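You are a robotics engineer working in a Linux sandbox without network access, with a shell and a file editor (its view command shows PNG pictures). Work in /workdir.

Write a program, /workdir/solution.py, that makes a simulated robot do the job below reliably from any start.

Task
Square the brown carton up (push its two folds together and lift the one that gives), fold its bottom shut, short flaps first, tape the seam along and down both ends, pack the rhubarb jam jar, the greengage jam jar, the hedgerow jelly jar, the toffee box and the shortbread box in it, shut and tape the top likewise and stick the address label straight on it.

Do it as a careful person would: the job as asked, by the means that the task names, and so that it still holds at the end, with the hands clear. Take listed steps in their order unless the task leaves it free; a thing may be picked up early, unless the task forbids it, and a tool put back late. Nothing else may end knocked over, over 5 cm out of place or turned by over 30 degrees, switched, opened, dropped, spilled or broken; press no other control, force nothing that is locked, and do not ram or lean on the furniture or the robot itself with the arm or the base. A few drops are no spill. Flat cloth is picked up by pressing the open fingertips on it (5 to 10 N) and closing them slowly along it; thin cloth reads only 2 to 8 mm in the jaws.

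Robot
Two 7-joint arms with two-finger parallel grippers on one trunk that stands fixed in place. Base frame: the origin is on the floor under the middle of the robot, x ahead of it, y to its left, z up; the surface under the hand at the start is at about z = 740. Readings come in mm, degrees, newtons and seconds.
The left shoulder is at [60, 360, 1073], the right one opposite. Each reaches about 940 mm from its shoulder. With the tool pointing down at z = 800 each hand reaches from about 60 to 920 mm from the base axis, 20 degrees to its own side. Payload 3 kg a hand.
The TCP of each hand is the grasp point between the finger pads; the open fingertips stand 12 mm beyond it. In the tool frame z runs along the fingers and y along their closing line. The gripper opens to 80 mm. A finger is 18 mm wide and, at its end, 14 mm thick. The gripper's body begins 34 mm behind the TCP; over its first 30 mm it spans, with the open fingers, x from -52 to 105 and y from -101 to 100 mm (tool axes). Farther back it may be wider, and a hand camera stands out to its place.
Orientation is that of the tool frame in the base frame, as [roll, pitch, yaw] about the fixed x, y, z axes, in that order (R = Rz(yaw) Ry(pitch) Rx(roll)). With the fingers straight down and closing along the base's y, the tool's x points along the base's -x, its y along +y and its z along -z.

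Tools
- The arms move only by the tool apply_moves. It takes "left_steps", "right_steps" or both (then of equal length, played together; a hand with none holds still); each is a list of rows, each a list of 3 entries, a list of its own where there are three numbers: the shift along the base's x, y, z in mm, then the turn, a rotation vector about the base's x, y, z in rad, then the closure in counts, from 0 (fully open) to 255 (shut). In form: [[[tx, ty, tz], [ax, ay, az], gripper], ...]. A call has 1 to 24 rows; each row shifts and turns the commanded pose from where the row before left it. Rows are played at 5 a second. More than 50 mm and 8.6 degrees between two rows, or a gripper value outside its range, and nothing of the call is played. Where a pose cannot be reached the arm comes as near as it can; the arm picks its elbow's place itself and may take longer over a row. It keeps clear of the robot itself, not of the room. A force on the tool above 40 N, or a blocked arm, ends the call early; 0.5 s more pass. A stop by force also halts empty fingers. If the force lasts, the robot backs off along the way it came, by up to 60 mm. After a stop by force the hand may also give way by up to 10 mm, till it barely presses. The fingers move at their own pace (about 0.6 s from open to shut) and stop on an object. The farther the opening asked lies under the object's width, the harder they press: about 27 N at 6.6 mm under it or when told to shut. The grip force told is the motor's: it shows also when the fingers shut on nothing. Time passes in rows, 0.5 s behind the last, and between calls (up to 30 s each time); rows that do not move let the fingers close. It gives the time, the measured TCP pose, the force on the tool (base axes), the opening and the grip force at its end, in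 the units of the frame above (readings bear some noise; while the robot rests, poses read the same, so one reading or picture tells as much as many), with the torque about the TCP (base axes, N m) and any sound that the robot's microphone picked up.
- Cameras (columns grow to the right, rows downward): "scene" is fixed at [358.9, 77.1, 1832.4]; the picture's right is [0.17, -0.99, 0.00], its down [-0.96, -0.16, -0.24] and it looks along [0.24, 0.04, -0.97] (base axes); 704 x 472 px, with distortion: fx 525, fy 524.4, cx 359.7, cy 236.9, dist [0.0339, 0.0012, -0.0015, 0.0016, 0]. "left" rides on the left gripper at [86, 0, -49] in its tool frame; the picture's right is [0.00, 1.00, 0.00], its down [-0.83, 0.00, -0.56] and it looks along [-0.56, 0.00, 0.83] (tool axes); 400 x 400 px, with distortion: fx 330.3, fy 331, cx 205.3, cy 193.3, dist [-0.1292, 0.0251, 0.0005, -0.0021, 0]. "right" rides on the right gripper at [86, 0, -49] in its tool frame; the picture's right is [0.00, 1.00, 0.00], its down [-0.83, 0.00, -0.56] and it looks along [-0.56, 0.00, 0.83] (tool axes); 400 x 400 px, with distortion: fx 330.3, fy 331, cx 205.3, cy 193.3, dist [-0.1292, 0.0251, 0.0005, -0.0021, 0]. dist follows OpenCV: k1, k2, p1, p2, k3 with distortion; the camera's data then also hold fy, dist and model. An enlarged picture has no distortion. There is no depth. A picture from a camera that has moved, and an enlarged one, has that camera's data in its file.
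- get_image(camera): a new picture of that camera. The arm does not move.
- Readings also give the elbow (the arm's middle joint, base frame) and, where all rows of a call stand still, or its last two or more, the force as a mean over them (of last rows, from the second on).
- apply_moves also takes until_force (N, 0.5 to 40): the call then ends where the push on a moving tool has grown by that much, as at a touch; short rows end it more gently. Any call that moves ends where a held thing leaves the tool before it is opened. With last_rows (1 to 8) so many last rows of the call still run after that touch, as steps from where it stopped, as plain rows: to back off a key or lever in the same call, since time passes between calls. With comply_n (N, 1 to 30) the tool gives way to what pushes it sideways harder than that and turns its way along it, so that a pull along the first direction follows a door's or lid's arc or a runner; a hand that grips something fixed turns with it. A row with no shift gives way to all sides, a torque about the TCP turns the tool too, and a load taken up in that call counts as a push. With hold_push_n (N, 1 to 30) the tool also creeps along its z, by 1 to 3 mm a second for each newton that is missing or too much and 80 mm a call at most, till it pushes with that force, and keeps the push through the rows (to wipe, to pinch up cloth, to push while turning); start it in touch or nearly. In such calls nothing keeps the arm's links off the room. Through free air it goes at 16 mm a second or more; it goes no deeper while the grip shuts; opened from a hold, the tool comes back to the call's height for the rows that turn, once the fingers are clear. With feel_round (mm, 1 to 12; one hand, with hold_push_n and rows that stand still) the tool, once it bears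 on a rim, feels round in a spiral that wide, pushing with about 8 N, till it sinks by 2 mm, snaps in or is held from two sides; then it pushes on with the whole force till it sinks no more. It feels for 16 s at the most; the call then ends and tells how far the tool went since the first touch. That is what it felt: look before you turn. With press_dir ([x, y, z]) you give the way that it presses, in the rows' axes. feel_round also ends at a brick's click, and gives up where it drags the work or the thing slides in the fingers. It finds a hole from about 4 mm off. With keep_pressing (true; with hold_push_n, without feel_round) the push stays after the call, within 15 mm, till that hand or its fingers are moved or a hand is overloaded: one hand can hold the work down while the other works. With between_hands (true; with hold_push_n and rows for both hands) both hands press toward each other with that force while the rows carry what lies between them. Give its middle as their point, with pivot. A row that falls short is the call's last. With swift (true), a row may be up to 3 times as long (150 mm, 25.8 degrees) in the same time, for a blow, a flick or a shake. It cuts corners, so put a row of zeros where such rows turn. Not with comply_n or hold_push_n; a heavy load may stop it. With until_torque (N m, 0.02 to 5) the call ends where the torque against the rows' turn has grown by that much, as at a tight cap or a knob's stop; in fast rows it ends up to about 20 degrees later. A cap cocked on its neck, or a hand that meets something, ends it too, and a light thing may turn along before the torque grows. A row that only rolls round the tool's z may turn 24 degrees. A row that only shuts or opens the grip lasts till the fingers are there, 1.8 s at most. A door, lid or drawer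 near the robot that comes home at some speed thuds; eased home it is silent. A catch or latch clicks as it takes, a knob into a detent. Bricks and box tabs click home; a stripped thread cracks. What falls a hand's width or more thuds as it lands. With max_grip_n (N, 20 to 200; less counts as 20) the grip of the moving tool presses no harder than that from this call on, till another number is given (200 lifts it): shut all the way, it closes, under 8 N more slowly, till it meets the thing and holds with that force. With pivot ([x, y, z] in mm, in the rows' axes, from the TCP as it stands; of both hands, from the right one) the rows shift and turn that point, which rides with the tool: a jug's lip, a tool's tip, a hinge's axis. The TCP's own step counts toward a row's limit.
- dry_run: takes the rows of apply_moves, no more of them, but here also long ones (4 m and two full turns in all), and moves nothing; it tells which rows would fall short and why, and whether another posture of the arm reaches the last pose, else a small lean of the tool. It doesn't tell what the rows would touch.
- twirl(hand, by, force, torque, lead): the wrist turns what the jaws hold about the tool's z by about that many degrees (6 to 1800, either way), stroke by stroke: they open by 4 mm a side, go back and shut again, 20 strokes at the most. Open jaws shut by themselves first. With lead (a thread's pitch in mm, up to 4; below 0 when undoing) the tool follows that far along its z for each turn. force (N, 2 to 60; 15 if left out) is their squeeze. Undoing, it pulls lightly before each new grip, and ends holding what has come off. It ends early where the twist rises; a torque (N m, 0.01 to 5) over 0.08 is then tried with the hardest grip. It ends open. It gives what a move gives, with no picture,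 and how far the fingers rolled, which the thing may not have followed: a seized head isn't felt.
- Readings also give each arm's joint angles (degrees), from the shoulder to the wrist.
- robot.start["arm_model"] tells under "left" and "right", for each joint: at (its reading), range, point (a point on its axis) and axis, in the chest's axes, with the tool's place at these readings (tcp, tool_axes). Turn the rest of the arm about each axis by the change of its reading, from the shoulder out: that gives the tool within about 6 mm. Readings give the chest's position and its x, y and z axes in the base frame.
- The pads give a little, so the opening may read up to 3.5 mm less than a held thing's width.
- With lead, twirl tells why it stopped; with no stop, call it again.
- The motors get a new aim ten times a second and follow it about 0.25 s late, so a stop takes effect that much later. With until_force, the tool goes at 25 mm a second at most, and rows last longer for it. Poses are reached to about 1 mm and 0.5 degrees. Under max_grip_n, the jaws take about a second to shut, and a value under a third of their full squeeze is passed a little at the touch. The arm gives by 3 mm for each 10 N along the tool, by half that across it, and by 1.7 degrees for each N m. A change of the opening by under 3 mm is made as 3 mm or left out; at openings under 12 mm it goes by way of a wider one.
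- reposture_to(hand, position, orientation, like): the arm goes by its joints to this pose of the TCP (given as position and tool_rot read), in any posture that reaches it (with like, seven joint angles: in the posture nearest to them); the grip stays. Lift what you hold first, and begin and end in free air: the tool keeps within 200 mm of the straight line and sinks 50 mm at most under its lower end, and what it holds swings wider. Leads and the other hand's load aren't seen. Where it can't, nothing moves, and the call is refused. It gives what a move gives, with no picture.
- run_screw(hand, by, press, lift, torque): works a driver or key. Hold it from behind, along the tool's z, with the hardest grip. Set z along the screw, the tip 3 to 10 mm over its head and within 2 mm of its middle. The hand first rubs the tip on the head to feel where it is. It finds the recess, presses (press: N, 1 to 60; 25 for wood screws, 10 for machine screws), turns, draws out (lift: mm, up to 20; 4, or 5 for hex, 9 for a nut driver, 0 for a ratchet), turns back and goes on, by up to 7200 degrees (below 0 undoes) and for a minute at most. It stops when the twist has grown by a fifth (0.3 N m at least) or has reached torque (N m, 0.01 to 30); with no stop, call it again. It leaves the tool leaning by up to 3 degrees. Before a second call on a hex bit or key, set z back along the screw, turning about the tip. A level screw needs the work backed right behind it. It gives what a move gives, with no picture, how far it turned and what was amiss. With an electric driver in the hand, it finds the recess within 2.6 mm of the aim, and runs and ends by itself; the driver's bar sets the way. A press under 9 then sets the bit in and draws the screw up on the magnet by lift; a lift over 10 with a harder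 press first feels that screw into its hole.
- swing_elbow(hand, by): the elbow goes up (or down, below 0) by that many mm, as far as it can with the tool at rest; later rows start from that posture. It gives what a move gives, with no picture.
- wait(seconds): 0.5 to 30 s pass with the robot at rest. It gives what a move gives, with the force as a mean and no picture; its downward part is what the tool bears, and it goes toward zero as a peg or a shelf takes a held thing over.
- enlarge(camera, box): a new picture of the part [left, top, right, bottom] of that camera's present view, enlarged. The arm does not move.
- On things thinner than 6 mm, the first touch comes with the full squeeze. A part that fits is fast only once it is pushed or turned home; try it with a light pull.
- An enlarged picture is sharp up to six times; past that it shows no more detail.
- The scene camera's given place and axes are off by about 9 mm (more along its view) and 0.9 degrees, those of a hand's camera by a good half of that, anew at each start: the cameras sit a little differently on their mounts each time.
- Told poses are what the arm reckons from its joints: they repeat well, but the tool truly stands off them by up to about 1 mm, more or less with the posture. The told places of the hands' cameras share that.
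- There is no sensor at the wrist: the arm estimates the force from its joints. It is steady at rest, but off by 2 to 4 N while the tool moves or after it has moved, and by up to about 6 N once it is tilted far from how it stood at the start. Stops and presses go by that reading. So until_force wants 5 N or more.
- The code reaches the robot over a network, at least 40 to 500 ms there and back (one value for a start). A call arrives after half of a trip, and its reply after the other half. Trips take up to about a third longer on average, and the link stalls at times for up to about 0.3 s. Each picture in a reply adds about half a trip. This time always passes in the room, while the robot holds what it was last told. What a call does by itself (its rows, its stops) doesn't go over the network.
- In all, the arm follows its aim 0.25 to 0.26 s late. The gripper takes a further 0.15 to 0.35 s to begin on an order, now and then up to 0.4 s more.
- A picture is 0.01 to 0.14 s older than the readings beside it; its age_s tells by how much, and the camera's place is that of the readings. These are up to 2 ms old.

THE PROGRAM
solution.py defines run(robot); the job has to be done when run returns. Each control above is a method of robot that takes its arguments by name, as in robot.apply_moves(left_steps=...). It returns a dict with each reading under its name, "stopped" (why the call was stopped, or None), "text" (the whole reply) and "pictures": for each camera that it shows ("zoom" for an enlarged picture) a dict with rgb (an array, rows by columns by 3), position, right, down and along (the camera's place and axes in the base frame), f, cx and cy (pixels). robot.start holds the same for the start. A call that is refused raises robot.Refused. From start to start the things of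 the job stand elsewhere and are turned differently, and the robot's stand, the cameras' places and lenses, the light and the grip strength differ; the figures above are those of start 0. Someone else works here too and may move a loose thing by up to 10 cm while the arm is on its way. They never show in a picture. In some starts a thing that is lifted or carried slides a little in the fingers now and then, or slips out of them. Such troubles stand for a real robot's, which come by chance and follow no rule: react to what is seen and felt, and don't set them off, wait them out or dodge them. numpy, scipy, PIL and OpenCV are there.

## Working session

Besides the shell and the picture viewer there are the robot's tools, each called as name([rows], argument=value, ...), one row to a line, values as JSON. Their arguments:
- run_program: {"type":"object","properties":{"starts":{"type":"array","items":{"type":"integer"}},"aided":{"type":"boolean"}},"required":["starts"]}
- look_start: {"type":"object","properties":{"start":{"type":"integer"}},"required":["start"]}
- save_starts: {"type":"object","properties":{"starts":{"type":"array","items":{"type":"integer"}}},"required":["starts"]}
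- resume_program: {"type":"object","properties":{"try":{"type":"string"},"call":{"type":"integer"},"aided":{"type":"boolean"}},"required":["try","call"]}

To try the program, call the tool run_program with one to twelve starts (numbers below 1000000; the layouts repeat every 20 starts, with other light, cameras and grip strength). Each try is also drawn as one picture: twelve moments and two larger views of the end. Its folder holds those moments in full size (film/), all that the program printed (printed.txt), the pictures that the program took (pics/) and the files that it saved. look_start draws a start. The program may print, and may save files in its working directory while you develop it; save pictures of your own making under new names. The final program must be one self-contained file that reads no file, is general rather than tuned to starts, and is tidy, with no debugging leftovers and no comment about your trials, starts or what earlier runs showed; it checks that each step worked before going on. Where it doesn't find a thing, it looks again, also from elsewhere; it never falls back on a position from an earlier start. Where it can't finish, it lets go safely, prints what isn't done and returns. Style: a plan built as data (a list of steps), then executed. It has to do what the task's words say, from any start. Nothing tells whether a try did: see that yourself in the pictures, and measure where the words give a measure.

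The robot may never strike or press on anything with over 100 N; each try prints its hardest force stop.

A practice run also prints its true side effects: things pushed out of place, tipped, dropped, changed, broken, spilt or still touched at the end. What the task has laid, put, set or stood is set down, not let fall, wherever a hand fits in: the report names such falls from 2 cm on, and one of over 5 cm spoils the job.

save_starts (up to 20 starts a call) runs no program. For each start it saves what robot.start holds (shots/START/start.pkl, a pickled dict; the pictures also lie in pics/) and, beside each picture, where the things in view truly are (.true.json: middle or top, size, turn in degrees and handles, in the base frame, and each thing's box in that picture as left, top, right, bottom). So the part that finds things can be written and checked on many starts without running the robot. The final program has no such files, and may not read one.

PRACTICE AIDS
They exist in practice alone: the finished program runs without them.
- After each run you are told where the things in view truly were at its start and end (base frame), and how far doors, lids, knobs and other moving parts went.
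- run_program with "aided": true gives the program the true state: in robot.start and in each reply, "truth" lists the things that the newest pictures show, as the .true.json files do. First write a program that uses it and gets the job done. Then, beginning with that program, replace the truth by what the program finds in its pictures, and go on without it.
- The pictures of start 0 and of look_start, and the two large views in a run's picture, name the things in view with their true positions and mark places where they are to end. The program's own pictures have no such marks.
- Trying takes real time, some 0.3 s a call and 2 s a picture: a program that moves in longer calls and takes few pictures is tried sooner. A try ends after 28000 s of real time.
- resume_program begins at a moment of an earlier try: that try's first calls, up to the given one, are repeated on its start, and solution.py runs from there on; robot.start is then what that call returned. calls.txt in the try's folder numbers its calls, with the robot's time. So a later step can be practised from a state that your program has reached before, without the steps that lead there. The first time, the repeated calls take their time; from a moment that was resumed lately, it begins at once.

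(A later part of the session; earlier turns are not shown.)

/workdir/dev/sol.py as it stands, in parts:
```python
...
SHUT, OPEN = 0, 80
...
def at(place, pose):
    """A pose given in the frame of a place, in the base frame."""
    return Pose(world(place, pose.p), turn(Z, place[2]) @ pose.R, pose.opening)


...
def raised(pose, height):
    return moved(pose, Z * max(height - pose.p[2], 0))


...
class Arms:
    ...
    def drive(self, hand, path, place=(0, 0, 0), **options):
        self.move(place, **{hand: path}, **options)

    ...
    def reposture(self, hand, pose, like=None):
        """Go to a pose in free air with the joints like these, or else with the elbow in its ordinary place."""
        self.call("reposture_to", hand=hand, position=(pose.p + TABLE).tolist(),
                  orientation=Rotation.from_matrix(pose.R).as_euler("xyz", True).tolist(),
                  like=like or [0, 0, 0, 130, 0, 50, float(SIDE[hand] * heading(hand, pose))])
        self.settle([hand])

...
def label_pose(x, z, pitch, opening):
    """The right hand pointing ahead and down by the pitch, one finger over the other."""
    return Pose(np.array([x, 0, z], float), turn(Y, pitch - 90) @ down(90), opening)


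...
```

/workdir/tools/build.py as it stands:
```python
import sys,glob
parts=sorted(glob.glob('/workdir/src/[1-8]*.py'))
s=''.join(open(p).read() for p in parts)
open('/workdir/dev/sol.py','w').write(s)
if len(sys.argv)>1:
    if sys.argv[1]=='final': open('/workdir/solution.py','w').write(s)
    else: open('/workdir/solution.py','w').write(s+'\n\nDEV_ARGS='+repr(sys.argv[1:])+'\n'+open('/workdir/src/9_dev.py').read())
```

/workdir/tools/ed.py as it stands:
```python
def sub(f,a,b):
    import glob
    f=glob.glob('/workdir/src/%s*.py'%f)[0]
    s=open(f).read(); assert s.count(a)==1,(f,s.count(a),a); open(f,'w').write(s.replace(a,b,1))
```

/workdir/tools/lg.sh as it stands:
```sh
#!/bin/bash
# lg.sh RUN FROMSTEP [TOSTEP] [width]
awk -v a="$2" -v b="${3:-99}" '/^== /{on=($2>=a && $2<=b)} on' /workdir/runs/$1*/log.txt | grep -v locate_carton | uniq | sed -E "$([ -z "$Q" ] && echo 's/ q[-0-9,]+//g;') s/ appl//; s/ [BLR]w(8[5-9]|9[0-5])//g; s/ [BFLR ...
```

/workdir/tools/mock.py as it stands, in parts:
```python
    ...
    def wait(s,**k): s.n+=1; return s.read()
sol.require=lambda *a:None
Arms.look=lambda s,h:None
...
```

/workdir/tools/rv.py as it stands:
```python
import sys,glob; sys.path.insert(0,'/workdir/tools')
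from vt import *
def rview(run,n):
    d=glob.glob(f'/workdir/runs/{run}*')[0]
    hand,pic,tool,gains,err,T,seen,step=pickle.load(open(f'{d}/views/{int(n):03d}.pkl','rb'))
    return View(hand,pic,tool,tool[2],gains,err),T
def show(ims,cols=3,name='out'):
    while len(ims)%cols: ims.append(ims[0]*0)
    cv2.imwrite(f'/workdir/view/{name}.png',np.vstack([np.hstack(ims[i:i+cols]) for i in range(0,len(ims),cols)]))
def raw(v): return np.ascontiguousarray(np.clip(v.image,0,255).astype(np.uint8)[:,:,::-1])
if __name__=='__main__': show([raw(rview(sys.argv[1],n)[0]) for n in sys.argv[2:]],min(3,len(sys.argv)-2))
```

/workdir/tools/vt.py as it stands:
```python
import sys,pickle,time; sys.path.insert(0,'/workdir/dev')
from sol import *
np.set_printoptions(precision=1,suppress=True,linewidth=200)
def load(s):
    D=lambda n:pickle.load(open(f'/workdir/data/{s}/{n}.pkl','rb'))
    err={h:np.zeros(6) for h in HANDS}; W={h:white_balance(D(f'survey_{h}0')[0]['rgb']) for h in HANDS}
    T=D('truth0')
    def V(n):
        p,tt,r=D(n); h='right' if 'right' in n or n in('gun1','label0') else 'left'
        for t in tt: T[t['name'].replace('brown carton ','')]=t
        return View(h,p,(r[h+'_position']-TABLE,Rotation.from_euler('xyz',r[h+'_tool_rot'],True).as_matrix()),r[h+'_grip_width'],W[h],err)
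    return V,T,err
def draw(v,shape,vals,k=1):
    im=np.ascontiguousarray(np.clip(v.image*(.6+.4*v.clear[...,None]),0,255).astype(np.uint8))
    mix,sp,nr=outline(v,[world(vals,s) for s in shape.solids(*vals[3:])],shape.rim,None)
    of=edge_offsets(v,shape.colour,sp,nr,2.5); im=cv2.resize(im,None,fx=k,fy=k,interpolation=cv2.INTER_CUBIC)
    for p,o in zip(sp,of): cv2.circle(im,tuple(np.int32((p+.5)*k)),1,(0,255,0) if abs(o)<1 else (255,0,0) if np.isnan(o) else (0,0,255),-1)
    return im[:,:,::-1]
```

```bash
cd /workdir; sed -i 's/^sol.require=lambda \*a:None/sol.require=lambda *a:None; sol.coverage=lambda *a:0/' tools/mock.py; grep -n "def stick_label" dev/sol.py; python3 tools/mock.py v 2>&1 | awk '!/^stick_label/ || NR%2==0' | cut -c1-110 | head -70
```

```text
1361:def stick_label(job, attempt):
stick_label:1374 [ -79.   57.   59.  123. -129.   21.  -13.] [ 186. -628.  471.  492. -556.  235.]
stick_label:1376 [ -78.   54.   59.  123. -124.   20.  -15.] [ 187. -619.  487.  497. -555.  255.]
stick_label:1381 [  -8.   36.   62.  123. -106.   59.   32.] [ 283. -316.  568.  384.   -3.  353.]
stick_label:1385 [  -6.   40.   59.  122. -101.   56.   29.] [ 303. -314.  546.  392.   -5.  320.]
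stick_label:1387 [-11.  29.  68. 128. -90.  54.  27.] [ 251. -320.  595.  347.   -7.  379.]
stick_label:1391 [-14.  62.  63.  99. -59.  52. -21.] [ 365. -360.  451.  547.  -45.  303.]
stick_label:1390 [-17.  57.  66. 107. -57.  51. -17.] [ 352. -371.  479.  514.  -47.  328.]
stick_label:1392 [-17.  55.  65. 107. -56.  50. -18.] [ 350. -368.  483.  513.  -47.  328.]
stick_label:1391 [-16.  54.  63. 113. -58.  45. -13.] [ 347. -366.  489.  483.  -48.  303.]
check_label:1398 [ -6.  43.  67.  90. -46.  87. -22.] [ 304. -308.  543.  506.   26.  501.]
[573.  33.   0.] [540. 110.   0.] 269 calls
stick_label:1366 [-25.  35.  38.  91. -47.  72. -61.] [ 295. -411.  554.  658. -314.  439.]
stick_label:1375 [ -62.   54.   58.  117. -121.   26.   -8.] [ 253. -577.  483.  555. -457.  261.]
stick_label:1377 [-65.  42.  65. 117. -94.  24. -26.] [ 227. -545.  544.  562. -449.  362.]
stick_label:1383 [  -7.   44.   59.  118. -103.   56.   25.] [ 318. -321.  530.  421.   -8.  317.]
stick_label:1386 [  -7.   42.   59.  121. -102.   56.   28.] [ 308. -317.  541.  400.   -6.  320.]
stick_label:1390 [-14.  64.  66.  93. -59.  58. -24.] [ 368. -358.  441.  574.  -43.  329.]
stick_label:1392 [-13.  63.  65.  93. -57.  57. -25.] [ 366. -354.  447.  573.  -43.  329.]
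stick_label:1391 [-14.  60.  62. 101. -58.  51. -20.] [ 362. -360.  456.  542.  -45.  303.]
stick_label:1390 [-17.  55.  66. 108. -57.  50. -17.] [ 349. -370.  485.  509.  -47.  328.]
stick_label:1392 [-17.  54.  65. 108. -55.  50. -17.] [ 347. -367.  488.  508.  -47.  328.]
check_label:1398 [ -2.  46.  64.  83. -47.  90. -25.] [ 314. -296.  528.  534.   28.  501.]
[600. 141.   0.] [572 110   0] 269 calls
stick_label:1374 [-113.   57.   65.  145. -141.   19.  -21.] [  15. -650.  476.  317. -609.  227.]
stick_label:1376 [-114.   54.   68.  145. -135.   18.  -23.] [  17. -642.  492.  323. -608.  248.]
stick_label:1381 [ -80.  -46.  137.  103.  140.  -28. -164.] [ 69. -85. 510. 299. 153. 299.]
stick_label:1385 [ -92.  -43.  152.  102.  140.  -29. -168.] [110. -93. 515. 306. 155. 281.]
stick_label:1387 [ -80.  -37.  141.  105.  152.  -30. -178.] [  71. -115.  549.  274.  157.  351.]
stick_label:1391 [-153.  -28.  161.  100.  161.  -30. -206.] [ 265. -287.  576.  621. -251.  414.]
stick_label:1390 [-151.  -23.  161.  105.  161.  -30. -206.] [ 244. -287.  593.  596. -235.  428.]
stick_label:1392 [-151.  -23.  161.  105.  161.  -30. -206.] [ 244. -287.  593.  596. -235.  428.]
stick_label:1391 [-146.  -24.  161.  109.  161.  -30. -206.] [ 242. -271.  589.  577. -201.  397.]
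check_label:1398 [-145.  -25.  161.   71.  161.  -30. -206.] [ 243. -265.  586.  613. -142.  636.]
[500.   2.   0.] [500. 107.   0.] 269 calls
   stick_label:1381 err 60 arms 187 ('right', array([-161.,   16.,  143.,  165.,  -41.,  -12.,  -74.]))
   stick_label:1387 err 15 arms 217 ('right', array([ -80.,  -37.,  141.,  105.,  152.,  -30., -178.]))
   stick_label:1390 err 488 arms 202 ('right', array([-154.,  -25.,  161.,  101.,  161.,  -30., -206.]))
   stick_label:1391 err 486 arms 516 ('right', array([-154.,  -25.,  161.,  101.,  161.,  -30., -206.]))
   stick_label:1392 err 487 arms 516 ('right', array([-154.,  -25.,  161.,  101.,  161.,  -30., -206.]))
   check_label:1398 err 462 arms 487 ('right', array([-145.,  -25.,  161.,   71.,  161.,  -30., -206.]))
   clear_hands:1409 err 500 arms 499 ('right', array([-147.,  -19.,  161.,   69.,  161.,  -30., -206.]))
stick_label:1374 [ -81.   42.   69.  151. -144.   34.   21.] [ 174. -576.  550.  393. -411.  268.]
stick_label:1376 [ -83.   39.   73.  150. -140.   31.   19.] [ 164. -568.  563.  398. -412.  288.]
stick_label:1381 [-82. -31. 129. 121. -65.  18.  26.] [  95. -145.  577.  365.   26.  348.]
stick_label:1385 [-87. -34. 135. 123. -47.  13.  13.] [ 106. -134.  564.  360.   19.  306.]
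stick_label:1387 [-72. -24. 125. 129. -45.  20.   9.] [  72. -178.  604.  312.   18.  362.]
stick_label:1391 [-111.  -42.  149.   99.   41.   44.  -74.] [ 195. -130.  521.  478.   45.  313.]
stick_label:1390 [-101.  -37.  142.  106.   44.   44.  -74.] [ 157. -132.  545.  440.   46.  338.]
stick_label:1392 [-94. -42. 133. 105.  51.  48. -78.] [ 139. -114.  532.  439.   51.  339.]
stick_label:1391 [-87. -43. 129. 111.  59.  46. -81.] [ 109. -101.  527.  400.   55.  315.]
check_label:1398 [-84. -47. 112.  88.  31.  82. -65.] [ 111. -102.  526.  445.  101.  491.]
[500. 187.   0.] [525. 143.   0.] 269 calls
stick_label:1366 [-33.  24.  28. 106. -41.  57. -74.] [ 243. -433.  594.  601. -448.  432.]
stick_label:1375 [ -78.   51.   54.  119. -121.   12.  -20.] [ 184. -616.  494.  492. -603.  251.]
stick_label:1377 [-82.  37.  62. 123. -81.  10. -48.] [ 164. -569.  561.  492. -578.  345.]
stick_label:1383 [ -11.   40.   59.  123. -103.   52.   26.] [ 305. -337.  548.  422.  -41.  318.]
stick_label:1386 [ -11.   37.   59.  126. -102.   52.   29.] [ 294. -333.  559.  402.  -39.  321.]
stick_label:1390 [-18.  61.  65.  98. -57.  56. -26.] [ 361. -381.  458.  572.  -76.  329.]
stick_label:1392 [-18.  59.  64.  98. -55.  55. -26.] [ 359. -378.  463.  571.  -76.  329.]
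stick_label:1391 [-19.  57.  62. 106. -57.  49. -22.] [ 355. -382.  471.  539.  -78.  303.]
stick_label:1390 [-22.  52.  66. 113. -55.  48. -19.] [ 339. -392.  499.  506.  -80.  328.]
stick_label:1392 [-22.  52.  65. 113. -54.  47. -19.] [ 338. -390.  502.  505.  -80.  328.]
check_label:1398 [ -9.  42.  66.  90. -46.  87. -27.] [ 306. -323.  545.  533.   -5.  501.]
[600. -29.   0.] [572.  76.   0.] 269 calls
```

```bash
cd /workdir; python3 - <<'E'
import sys; sys.path.insert(0,'tools')
from ed import sub
sub('70','''ELBOW_OUT = [-80, 45, 60, 145, -135, 35, -10]   # right arm's joints for pointing ahead at the feeder
''','')
sub('70','''TAIL = 58                                   # how far the tape runs down each end
''','''TAIL = 58                                   # how far the tape runs down each end

# The right arm's joints, elbow out, for pointing ahead at the feeder and over the carton.
PEELING, LAYING = [-80, 45, 60, 145, -135, 35, -10], [-10, 40, 60, 120, -100, 55, 28]
''')
sub('70','ELBOW_OUT)','PEELING)')
sub('70','''    arms.drive("right", [raised(arms.aim["right"], 260), at(flap, label_pose(-27, 260, 40, SHUT)),
                         at(flap, label_pose(-27, top + 80, 40, SHUT))], rest=2)
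''','''    arms.drive("right", [raised(arms.aim["right"], 290)])
    arms.reposture("right", at(flap, label_pose(-27, 290, 40, SHUT)), LAYING)
    arms.drive("right", [label_pose(-27, top + 80, 40, SHUT)], flap, step=20, rest=2)
''')
E
python3 tools/build.py tries=2 lax=1; python3 tools/mock.py
```

```text
[573.  33.   0.] [540. 110.   0.] 271 calls
[600. 141.   0.] [572 110   0] 271 calls
[500.   2.   0.] [500. 107.   0.] 271 calls
[500. 187.   0.] [525. 143.   0.] 271 calls
[600. -29.   0.] [572.  76.   0.] 271 calls
```

run_program(starts=[0,4], aided=true)

```text
start 0: the program ran to its end; ended at 292 s after 189 calls; force stops 0; side effects: parcel back is still touched; parcel left is still touched; picture: runs/057_start0/film.png
truly, at the start (base frame, mm): brown carton middle [576.0, 115.0, 742.0], turned -75.0 degrees; rhubarb jam jar middle [629.0, 390.0, 771.0], turned -165.0 degrees; brown carton inside top [533.0, 103.0, 823.0], turned -75.0 degrees; greengage jam jar middle [727.0, 374.0, 771.0], turned -154.0 degrees; hedgerow jelly jar middle [596.0, 306.0, 771.0], turned 161.0 degrees; toffee box middle [701.0, 473.0, 770.0], turned -24.0 degrees; shortbread box middle [837.0, 418.0, 767.0], turned 154.0 degrees; address label middle [735.0, -370.0, 815.0], turned -90.0 degrees; brown carton back wall middle [617.0, -40.0, 751.0], turned to 178.0 degrees (shut 90.0, open 0.0); brown carton back top flap middle [705.0, -16.0, 751.0], turned to 0.0 degrees (shut 90.0, open 0.0); brown carton back bottom flap middle [529.0, -63.0, 751.0], turned to 0.0 degrees (shut 90.0, open 0.0); red tape gun middle [688.0, -204.0, 769.0], turned -2.0 degrees; brown carton front top flap middle [664.0, 138.0, 742.0], turned to 0.0 degrees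 (shut 90.0, open 0.0); brown carton left wall middle [567.0, 149.0, 748.0], turned to 2.0 degrees (shut 90.0, open 0.0); brown carton left top flap middle [651.0, 171.0, 748.0], turned to 0.0 degrees (shut 90.0, open 0.0); brown carton front bottom flap middle [488.0, 91.0, 742.0], turned to 0.0 degrees (shut 90.0, open 0.0)
truly, at the end (base frame, mm): brown carton middle [593.0, 219.0, 742.0], turned -86.0 degrees; rhubarb jam jar middle [629.0, 493.0, 771.0], turned -120.0 degrees; brown carton inside top [548.0, 216.0, 823.0], turned -86.0 degrees; greengage jam jar middle [749.0, 391.0, 771.0], turned -109.0 degrees; toffee box middle [701.0, 487.0, 770.0], turned 0.0 degrees; shortbread box middle [837.0, 418.0, 767.0], turned 154.0 degrees; address label middle [735.0, -370.0, 815.0], turned -90.0 degrees; brown carton back wall middle [604.0, 59.0, 751.0], turned to 178.0 degrees (shut 90.0, open 0.0); brown carton left wall middle [590.0, 254.0, 748.0], turned to 2.0 degrees (shut 90.0, open 0.0); brown carton front top flap middle [684.0, 225.0, 742.0], turned to 0.1 degrees (shut 90.0, open 0.0); brown carton back top flap middle [695.0, 65.0, 751.0], turned to 0.0 degrees (shut 90.0, open 0.0); brown carton front bottom flap middle [502.0, 212.0, 742.0], turned to 0.1 degrees (shut 90.0, open 0.0); brown carton back bottom flap middle [512.0, 53.0, 751.0], turned to 0.0 degrees (shut 90.0, open 0.0); brown carton left top flap middle [678.0, 260.0, 748.0], turned to 0.0 degrees (shut 90.0, open 0.0); brown carton left bottom flap middle [503.0, 248.0, 748.0], turned to 0.0 degrees (shut 90.0, open 0.0); red tape gun middle [688.0, -204.0, 769.0], turned -2.0 degrees
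truly, parts that move: brown carton back wall turns from 90 (shut) to 0 (open) degrees: 178 at the start, 178 to 178 on the way, 178 at the end; brown carton back top flap turns from 90 (shut) to 0 (open) degrees: 0 at the start, 0 to 0 on the way, 0 at the end; brown carton back bottom flap turns from 90 (shut) to 0 (open) degrees: 0 at the start, 0 to 0 on the way, 0 at the end; brown carton front top flap turns from 90 (shut) to 0 (open) degrees: 0 at the start, 0 to 0.1 on the way, 0.1 at the end; brown carton left wall turns from 90 (shut) to 0 (open) degrees: 2 at the start, 2 to 2 on the way, 2 at the end; brown carton left top flap turns from 90 (shut) to 0 (open) degrees: 0 at the start, 0 to 0 on the way, 0 at the end; brown carton front bottom flap turns from 90 (shut) to 0 (open) degrees: 0 at the start, 0 to 0.1 on the way, 0.1 at the end; brown carton left bottom flap turns from 90 (shut) to 0 (open) degrees: 0 at the start, 0 to 0 on the way, 0 at the end
slide the carton to the work spot: the flat carton does not slide to its spot
slide the carton to the work spot: the flat carton does not slide to its spot
FAILED 5 slide the carton to the work spot 189

start 4: the program ran to its end; ended at 910 s after 338 calls; force stops 1, the hardest at 40 N; side effects: parcel left top is still touched; parcel right top is still touched; picture: runs/057_start4/film.png
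truly, at the start (base frame, mm): brown carton middle [516.0, 91.0, 742.0], turned -96.0 degrees; rhubarb jam jar middle [542.0, 274.0, 771.0], turned -104.0 degrees; brown carton inside top [472.0, 95.0, 823.0], turned -96.0 degrees; greengage jam jar middle [466.0, 291.0, 771.0], turned -173.0 degrees; hedgerow jelly jar middle [782.0, 313.0, 771.0], turned -8.0 degrees; toffee box middle [758.0, 396.0, 770.0], turned -68.0 degrees; shortbread box middle [668.0, 318.0, 767.0], turned -9.0 degrees; address label middle [635.0, -420.0, 815.0], turned -90.0 degrees; brown carton back top flap middle [590.0, -78.0, 751.0], turned to 0.0 degrees (shut 90.0, open 0.0); brown carton back wall middle [499.0, -68.0, 751.0], turned to 178.0 degrees (shut 90.0, open 0.0); brown carton front top flap middle [607.0, 81.0, 742.0], turned to 0.0 degrees (shut 90.0, open 0.0); brown carton left top flap middle [607.0, 116.0, 748.0], turned to 0.0 degrees (shut 90.0, open 0.0); carton leaflet middle [881.0, -103.0, 873.0], turned -81.0 degrees; brown carton left wall middle [520.0, 126.0, 748.0], turned to 2.0 degrees (shut 90.0, open 0.0); red tape gun middle [572.0, -269.0, 769.0], turned 3.0 degrees; brown carton left bottom flap middle [433.0, 135.0, 748.0], turned to 0.0 degrees (shut 90.0, open 0.0)
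truly, at the end (base frame, mm): brown carton middle [538.0, 186.0, 792.0], turned 0.0 degrees; rhubarb jam jar middle [472.0, 127.0, 778.0], turned -104.0 degrees; greengage jam jar middle [606.0, 128.0, 778.0], turned -173.0 degrees; hedgerow jelly jar middle [540.0, 128.0, 774.0], turned 23.0 degrees; toffee box middle [501.0, 74.0, 777.0], turned -180.0 degrees; shortbread box middle [581.0, 75.0, 774.0], turned -179.0 degrees; address label middle [635.0, -420.0, 815.0], turned -90.0 degrees; brown carton back top flap middle [542.0, -18.0, 847.0], turned to -84.2 degrees (shut 90.0, open 0.0); brown carton front top flap middle [538.0, 226.0, 847.0], turned to -84.6 degrees (shut 90.0, open 0.0); brown carton left top flap middle [464.0, 105.0, 839.0], turned to 90.5 degrees (shut 90.0, open 0.0); brown carton right top flap middle [616.0, 104.0, 838.0], turned to 91.0 degrees (shut 90.0, open 0.0); brown carton front bottom flap middle [538.0, 145.0, 742.0], turned to 90.0 degrees (shut 90.0, open 0.0); brown carton back wall middle [542.0, 22.0, 792.0], turned to 91.3 degrees (shut 90.0, open 0.0); brown carton left bottom flap middle [464.0, 105.0, 745.0], turned to 89.7 degrees (shut 90.0, open 0.0); brown carton left wall middle [423.0, 104.0, 792.0], turned to 88.7 degrees (shut 90.0, open 0.0); brown carton right wall middle [657.0, 104.0, 792.0], turned to 88.7 degrees (shut 90.0, open 0.0)
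truly, parts that move: brown carton back top flap turns from 90 (shut) to 0 (open) degrees: 0 at the start, -138.9 to 0.7 on the way, -84.2 at the end; brown carton back wall turns from 90 (shut) to 0 (open) degrees: 178 at the start, 49.9 to 178 on the way, 91.3 at the end; brown carton front top flap turns from 90 (shut) to 0 (open) degrees: 0 at the start, -139.5 to 1 on the way, -84.6 at the end; brown carton left top flap turns from 90 (shut) to 0 (open) degrees: 0 at the start, -25.4 to 106.9 on the way, 90.5 at the end; brown carton left wall turns from 90 (shut) to 0 (open) degrees: 2 at the start, 2 to 130.1 on the way, 88.7 at the end; brown carton left bottom flap turns from 90 (shut) to 0 (open) degrees: 0 at the start, 0 to 140.4 on the way, 89.7 at the end; brown carton back bottom flap turns from 90 (shut) to 0 (open) degrees: 0 at the start, -0.3 to 90.3 on the way, 90 at the end; brown carton front bottom flap turns from 90 (shut) to 0 (open) degrees: 0 at the start, 0 to 90.3 on the way, 90 at the end
clear the work spot: stopped in row 4 (left hand): the held thing left the tool; the commanded pose is now the measured one
fold the long top flaps: the fingers have missed the short flaps
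fold the long top flaps: the fingers have missed the short flaps
FAILED 22 fold the long top flaps 338
```

```bash
cd /workdir; tools/lg.sh 057_start0 5 | head -22;  tools/lg.sh 057_start4 22; grep -E "heard.*(snap|thud)|tape \[|stopped" runs/057_start4/log.txt | sed -E 's/ q[-0-9,]+//g' | cut -c1-220
```

```text
== 5 slide the carton to the work spot @79 t=134
 fit card [596.2 38.3 14.9] -> [595.9 39.2 14.8] [90 94]
87 slide_carton:935 |r 596,40,52 F0,0,1 w80 (576,115,742 y-75.0 t0) Bw178 
88 slide_carton:936 |r 596,39,26 F-0,-1,2 w80 (576,115,742 y-75.0 t0) Bw178 
89 slide_carton:937 |r 596,40,25 F-4,-3,12 w80 (576,115,742 y-75.0 t0) Bw178 
90 slide_carton:940 |r 602,139,25 F1,-5,10 w80 (579,209,742 y-79.0 t0) Bw178 
 fit card [595.9 39.2 14.8] -> [617.7 2. 10.5] [21 24]
 fit card [587.9 127.2 9.8] -> [593. 132.4 10.6] [80 88]
98 slide_carton:935 |r 593,132,51 F-0,1,1 w80 (578,209,742 y-79.0 t0) Bw178 
99 slide_carton:936 |r 593,132,26 F0,0,1 w80 (578,209,742 y-79.0 t0) Bw178 
100 slide_carton:937 |r 594,133,25 F-2,-3,13 w80 (579,210,742 y-79.0 t0) Bw178 
101 slide_carton:940 |r 602,140,25 F-1,-2,13 w80 (582,217,742 y-81.0 t0) Bw178 
 fit card [593. 132.4 10.6] -> [594.3 139.6 8.9] [84 95]
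 fit card [593. 140.4 10.6] -> [594.3 139.6 8.9] [84 96]
109 slide_carton:935 |r 594,141,50 F1,-1,1 w80 (582,217,742 y-81.0 t0) Bw178 
110 slide_carton:936 |r 594,141,27 F-0,-2,1 w80 (582,217,742 y-81.0 t0) Bw178 
111 slide_carton:937 |r 595,142,25 F-3,-3,12 w80 (583,217,742 y-81.0 t0) Bw178 
112 slide_carton:940 |r 601,140,25 F-0,-0,13 w80 (586,217,742 y-82.0 t0) Bw178 
 fit card [594.3 139.6 8.9] -> [595.5 138.9 7.5] [83 96]
120 slide_carton:935 |r 596,139,52 F-1,0,1 w80 (585,216,742 y-82.0 t0) Bw178 
121 slide_carton:936 |r 595,139,26 F-1,-0,2 w80 (585,216,742 y-82.0 t0) Bw178 
122 slide_carton:937 |r 596,140,25 F-2,-0,11 w80 (586,217,742 y-82.0 t0) Bw178 
== 22 fold the long top flaps @334 t=897
335 long_top:1194 |l 540,148,161 F0,1,-1 w80 |r 580,-80,206 F-1,0,-1 w80 (538,186,792 y0.0 t90) Bt-84 Ft-85 Lt64 Rt65 
336 long_top:1195 |l 540,148,112 F1,1,2 w80 |r 580,-80,96 F-0,1,-1 w80 (538,186,792 y0.0 t90) Bt-84 Ft-85 Lt91 Rt91 
337 long_top:1194 |l 540,149,160 F0,-1,-2 w80 |r 580,-80,206 F-0,2,-1 w80 (538,186,792 y0.0 t90) Bt-84 Ft-85 Lt64 Rt65 
338 long_top:1195 |l 540,148,112 F-1,1,2 w80 |r 580,-80,96 F-1,2,1 w80 (538,186,792 y0.0 t90) Bt-84 Ft-85 Lt90 Rt91 
 est [539.1 103.6 0.3]
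63 carry:770 appl |l 545,315,135 F0,2,-2 w27 (516,91,742 y-96.0 t0) Bw178  stopped in row 4 (left hand): the held thing left the tool; the commanded pose is now the measured one
65 set_down:1450 appl |l 543,275,74 F1,1,-0 w0 <rhub -2,-4,43 t0> (516,91,742 y-96.0 t0) Bw178  stopped in row 6 (left hand): the force on the tool passed its limit at 40 N (the readings are from after the stop); the com
192 tape_seam:1315 appl |r 322,123,288 F-2,-1,-5 w22 <red  -41,16,0 t90> (548,190,871 y179.0 t90) Bb90 Fb90 Lb90 Lw89 Rb90 Rw89 ['heard: snap'] 
   tape [52 55 56 54 56 57 57 58 57 55 57 59 -2 -1  0  0  0  1  1 -1]
   tape [-11  -5   0   5  10  16  22  28  36  41  46  55  53  54  52  52  52  51  49  50]
```

```bash
cd /workdir; tools/lg.sh 057_start4 11 13 | tail -32 | grep -v take_gun; python3 tools/rv.py 057_start4 $(awk '/^== 13/{on=1} /^== 14/{on=0} on && /check_tape.*appl/{print $1+1}' runs/057_start4/log.txt | tail -2)
```

```text
184 tape_seam:1305 |l 533,208,239 F1,2,-1 w80 (547,190,871 y179.0 t90) 
185 tape_seam:1305 |l 546,183,202 F1,2,1 w80 (547,190,871 y179.0 t90) 
186 tape_seam:1308 |l 547,182,198 F-0,1,15 w80 (547,190,871 y179.0 t90) 
187 tape_seam:1310 |r 439,119,365 F3,-1,13 w22 <red -40,18,1 t90> (547,190,871 y179.0 t90) ['heard: rip, rip, rip'] 
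188 tape_seam:1310 |r 290,124,307 F2,1,1 w22 <red -39,17,1 t90> (547,190,871 y179.0 t90) ['heard: rip, rip, rip'] 
189 tape_seam:1311 |r 249,126,256 F2,0,-4 w22 <red -40,16,0 t90> (547,190,871 y179.0 t90) 
190 tape_seam:1311 |r 249,126,256 F2,0,-4 w22 <red -40,16,0 t90> (547,190,871 y179.0 t90) 
191 tape_seam:1313 |r 253,126,218 F-0,0,-5 w22 <red -40,17,0 t90> (547,190,871 y179.0 t90) 
192 tape_seam:1315 |r 322,123,288 F-2,-1,-5 w22 <red -41,16,0 t90> (548,190,871 y179.0 t90) ['heard: snap'] 
193 tape_seam:1320 |r 281,124,286 F1,1,-4 w22 <red -41,16,0 t90> (548,190,871 y179.0 t90) 
194 tape_seam:1321 |r 262,125,428 F1,1,-6 w22 <red -41,17,-0 t90> (548,190,871 y179.0 t90) 
195 tape_seam:1322 |l 555,370,344 F0,0,-4 w80 (548,190,871 y179.0 t90) 
 est [543.7 109.6 -2.6]
== 12 put the tape gun back @195 t=512
196 carry_gun:1249 |r 522,-264,242 F0,1,-4 w22 <red -40,18,1 t17> (548,190,871 y179.0 t90) 
197 carry_gun:1249 |r 532,-297,64 F-0,0,-4 w22 <red -40,18,0 t0> (548,190,871 y179.0 t90) 
198 put_gun_back:1335 |r 532,-297,30 F-2,4,-4 w22 <red -40,18,1 t0> (548,190,871 y179.0 t90) 
199 put_gun_back:1336 |r 533,-297,31 F-2,2,-2 w80 (548,190,871 y179.0 t90) 
200 put_gun_back:1338 |r 532,-298,180 F0,0,-1 w80 (548,190,871 y179.0 t90) 
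 fit red [ 564.4 -281.9 -3.5] -> [ 571. -280.3 2.4] [71]
 est [543.7 109.6 -2.6]
== 13 check the bottom tape @201 t=526
 fit card [543.7 109.6 -2.6 90. 90. 90. 90. ] -> [544.9 107.3 -1.3 83. 126. 85.9 90.7] [77 64]
 fit card [543.7 109.6 2.4 90. 90. 90. 90. ] -> [544.9 107.3 -1.3 83.4 126. 84.2 90.6] [75 63]
 flaps (90, 90, 90, 90) [0. 0. 0. 0.]
209 check_tape:1348 repo |r 450,-400,380 F-0,2,-0 w80 (548,190,871 y179.0 t90) 
210 check_tape:1350 |l 337,111,335 F0,2,-2 w80 (548,190,871 y179.0 t90) 
 tape [52 55 56 54 56 57 57 58 57 55 57 59 -2 -1 0 0 0 1 1 -1]
212 check_tape:1350 |l 705,102,335 F1,-1,-1 w80 (548,190,871 y179.0 t90) 
213 check_tape:1350 |l 748,101,334 F-1,0,-4 w80 (548,190,871 y179.0 t90) 
 tape [-11 -5 0 5 10 16 22 28 36 41 46 55 53 54 52 52 52 51 49 50]
 est [544.9 107.3 -1.3]Traceback (most recent call last):
  File "/workdir/tools/rv.py", line 11, in <module>
    if __name__=='__main__': show([raw(rview(sys.argv[1],n)[0]) for n in sys.argv[2:]],min(3,len(sys.argv)-2))
                                       ~~~~~^^^^^^^^^^^^^^^
  File "/workdir/tools/rv.py", line 5, in rview
    hand,pic,tool,gains,err,T,seen,step=pickle.load(open(f'{d}/views/{int(n):03d}.pkl','rb'))
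                                                    ~~~~^^^^^^^^^^^^^^^^^^^^^^^^^^^^^^^^^^^^
FileNotFoundError: [Errno 2] No such file or directory: '/workdir/runs/057_start4/views/213.pkl'
```

View /workdir/view/out.png

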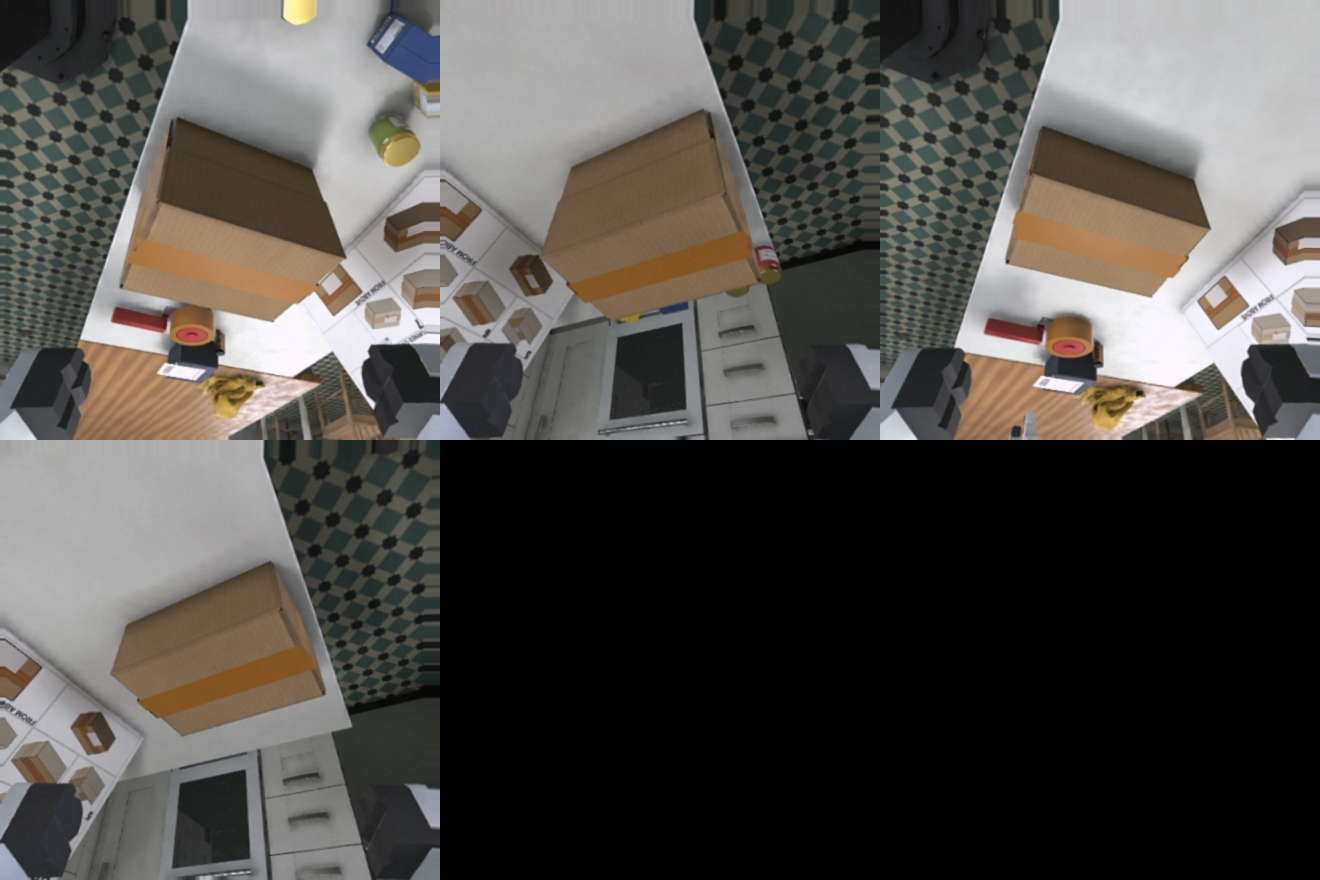

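```bash
cd /workdir; rm view/out.png; python3 tools/rv.py 057_start4 211 214
```

```text
(no output)
```

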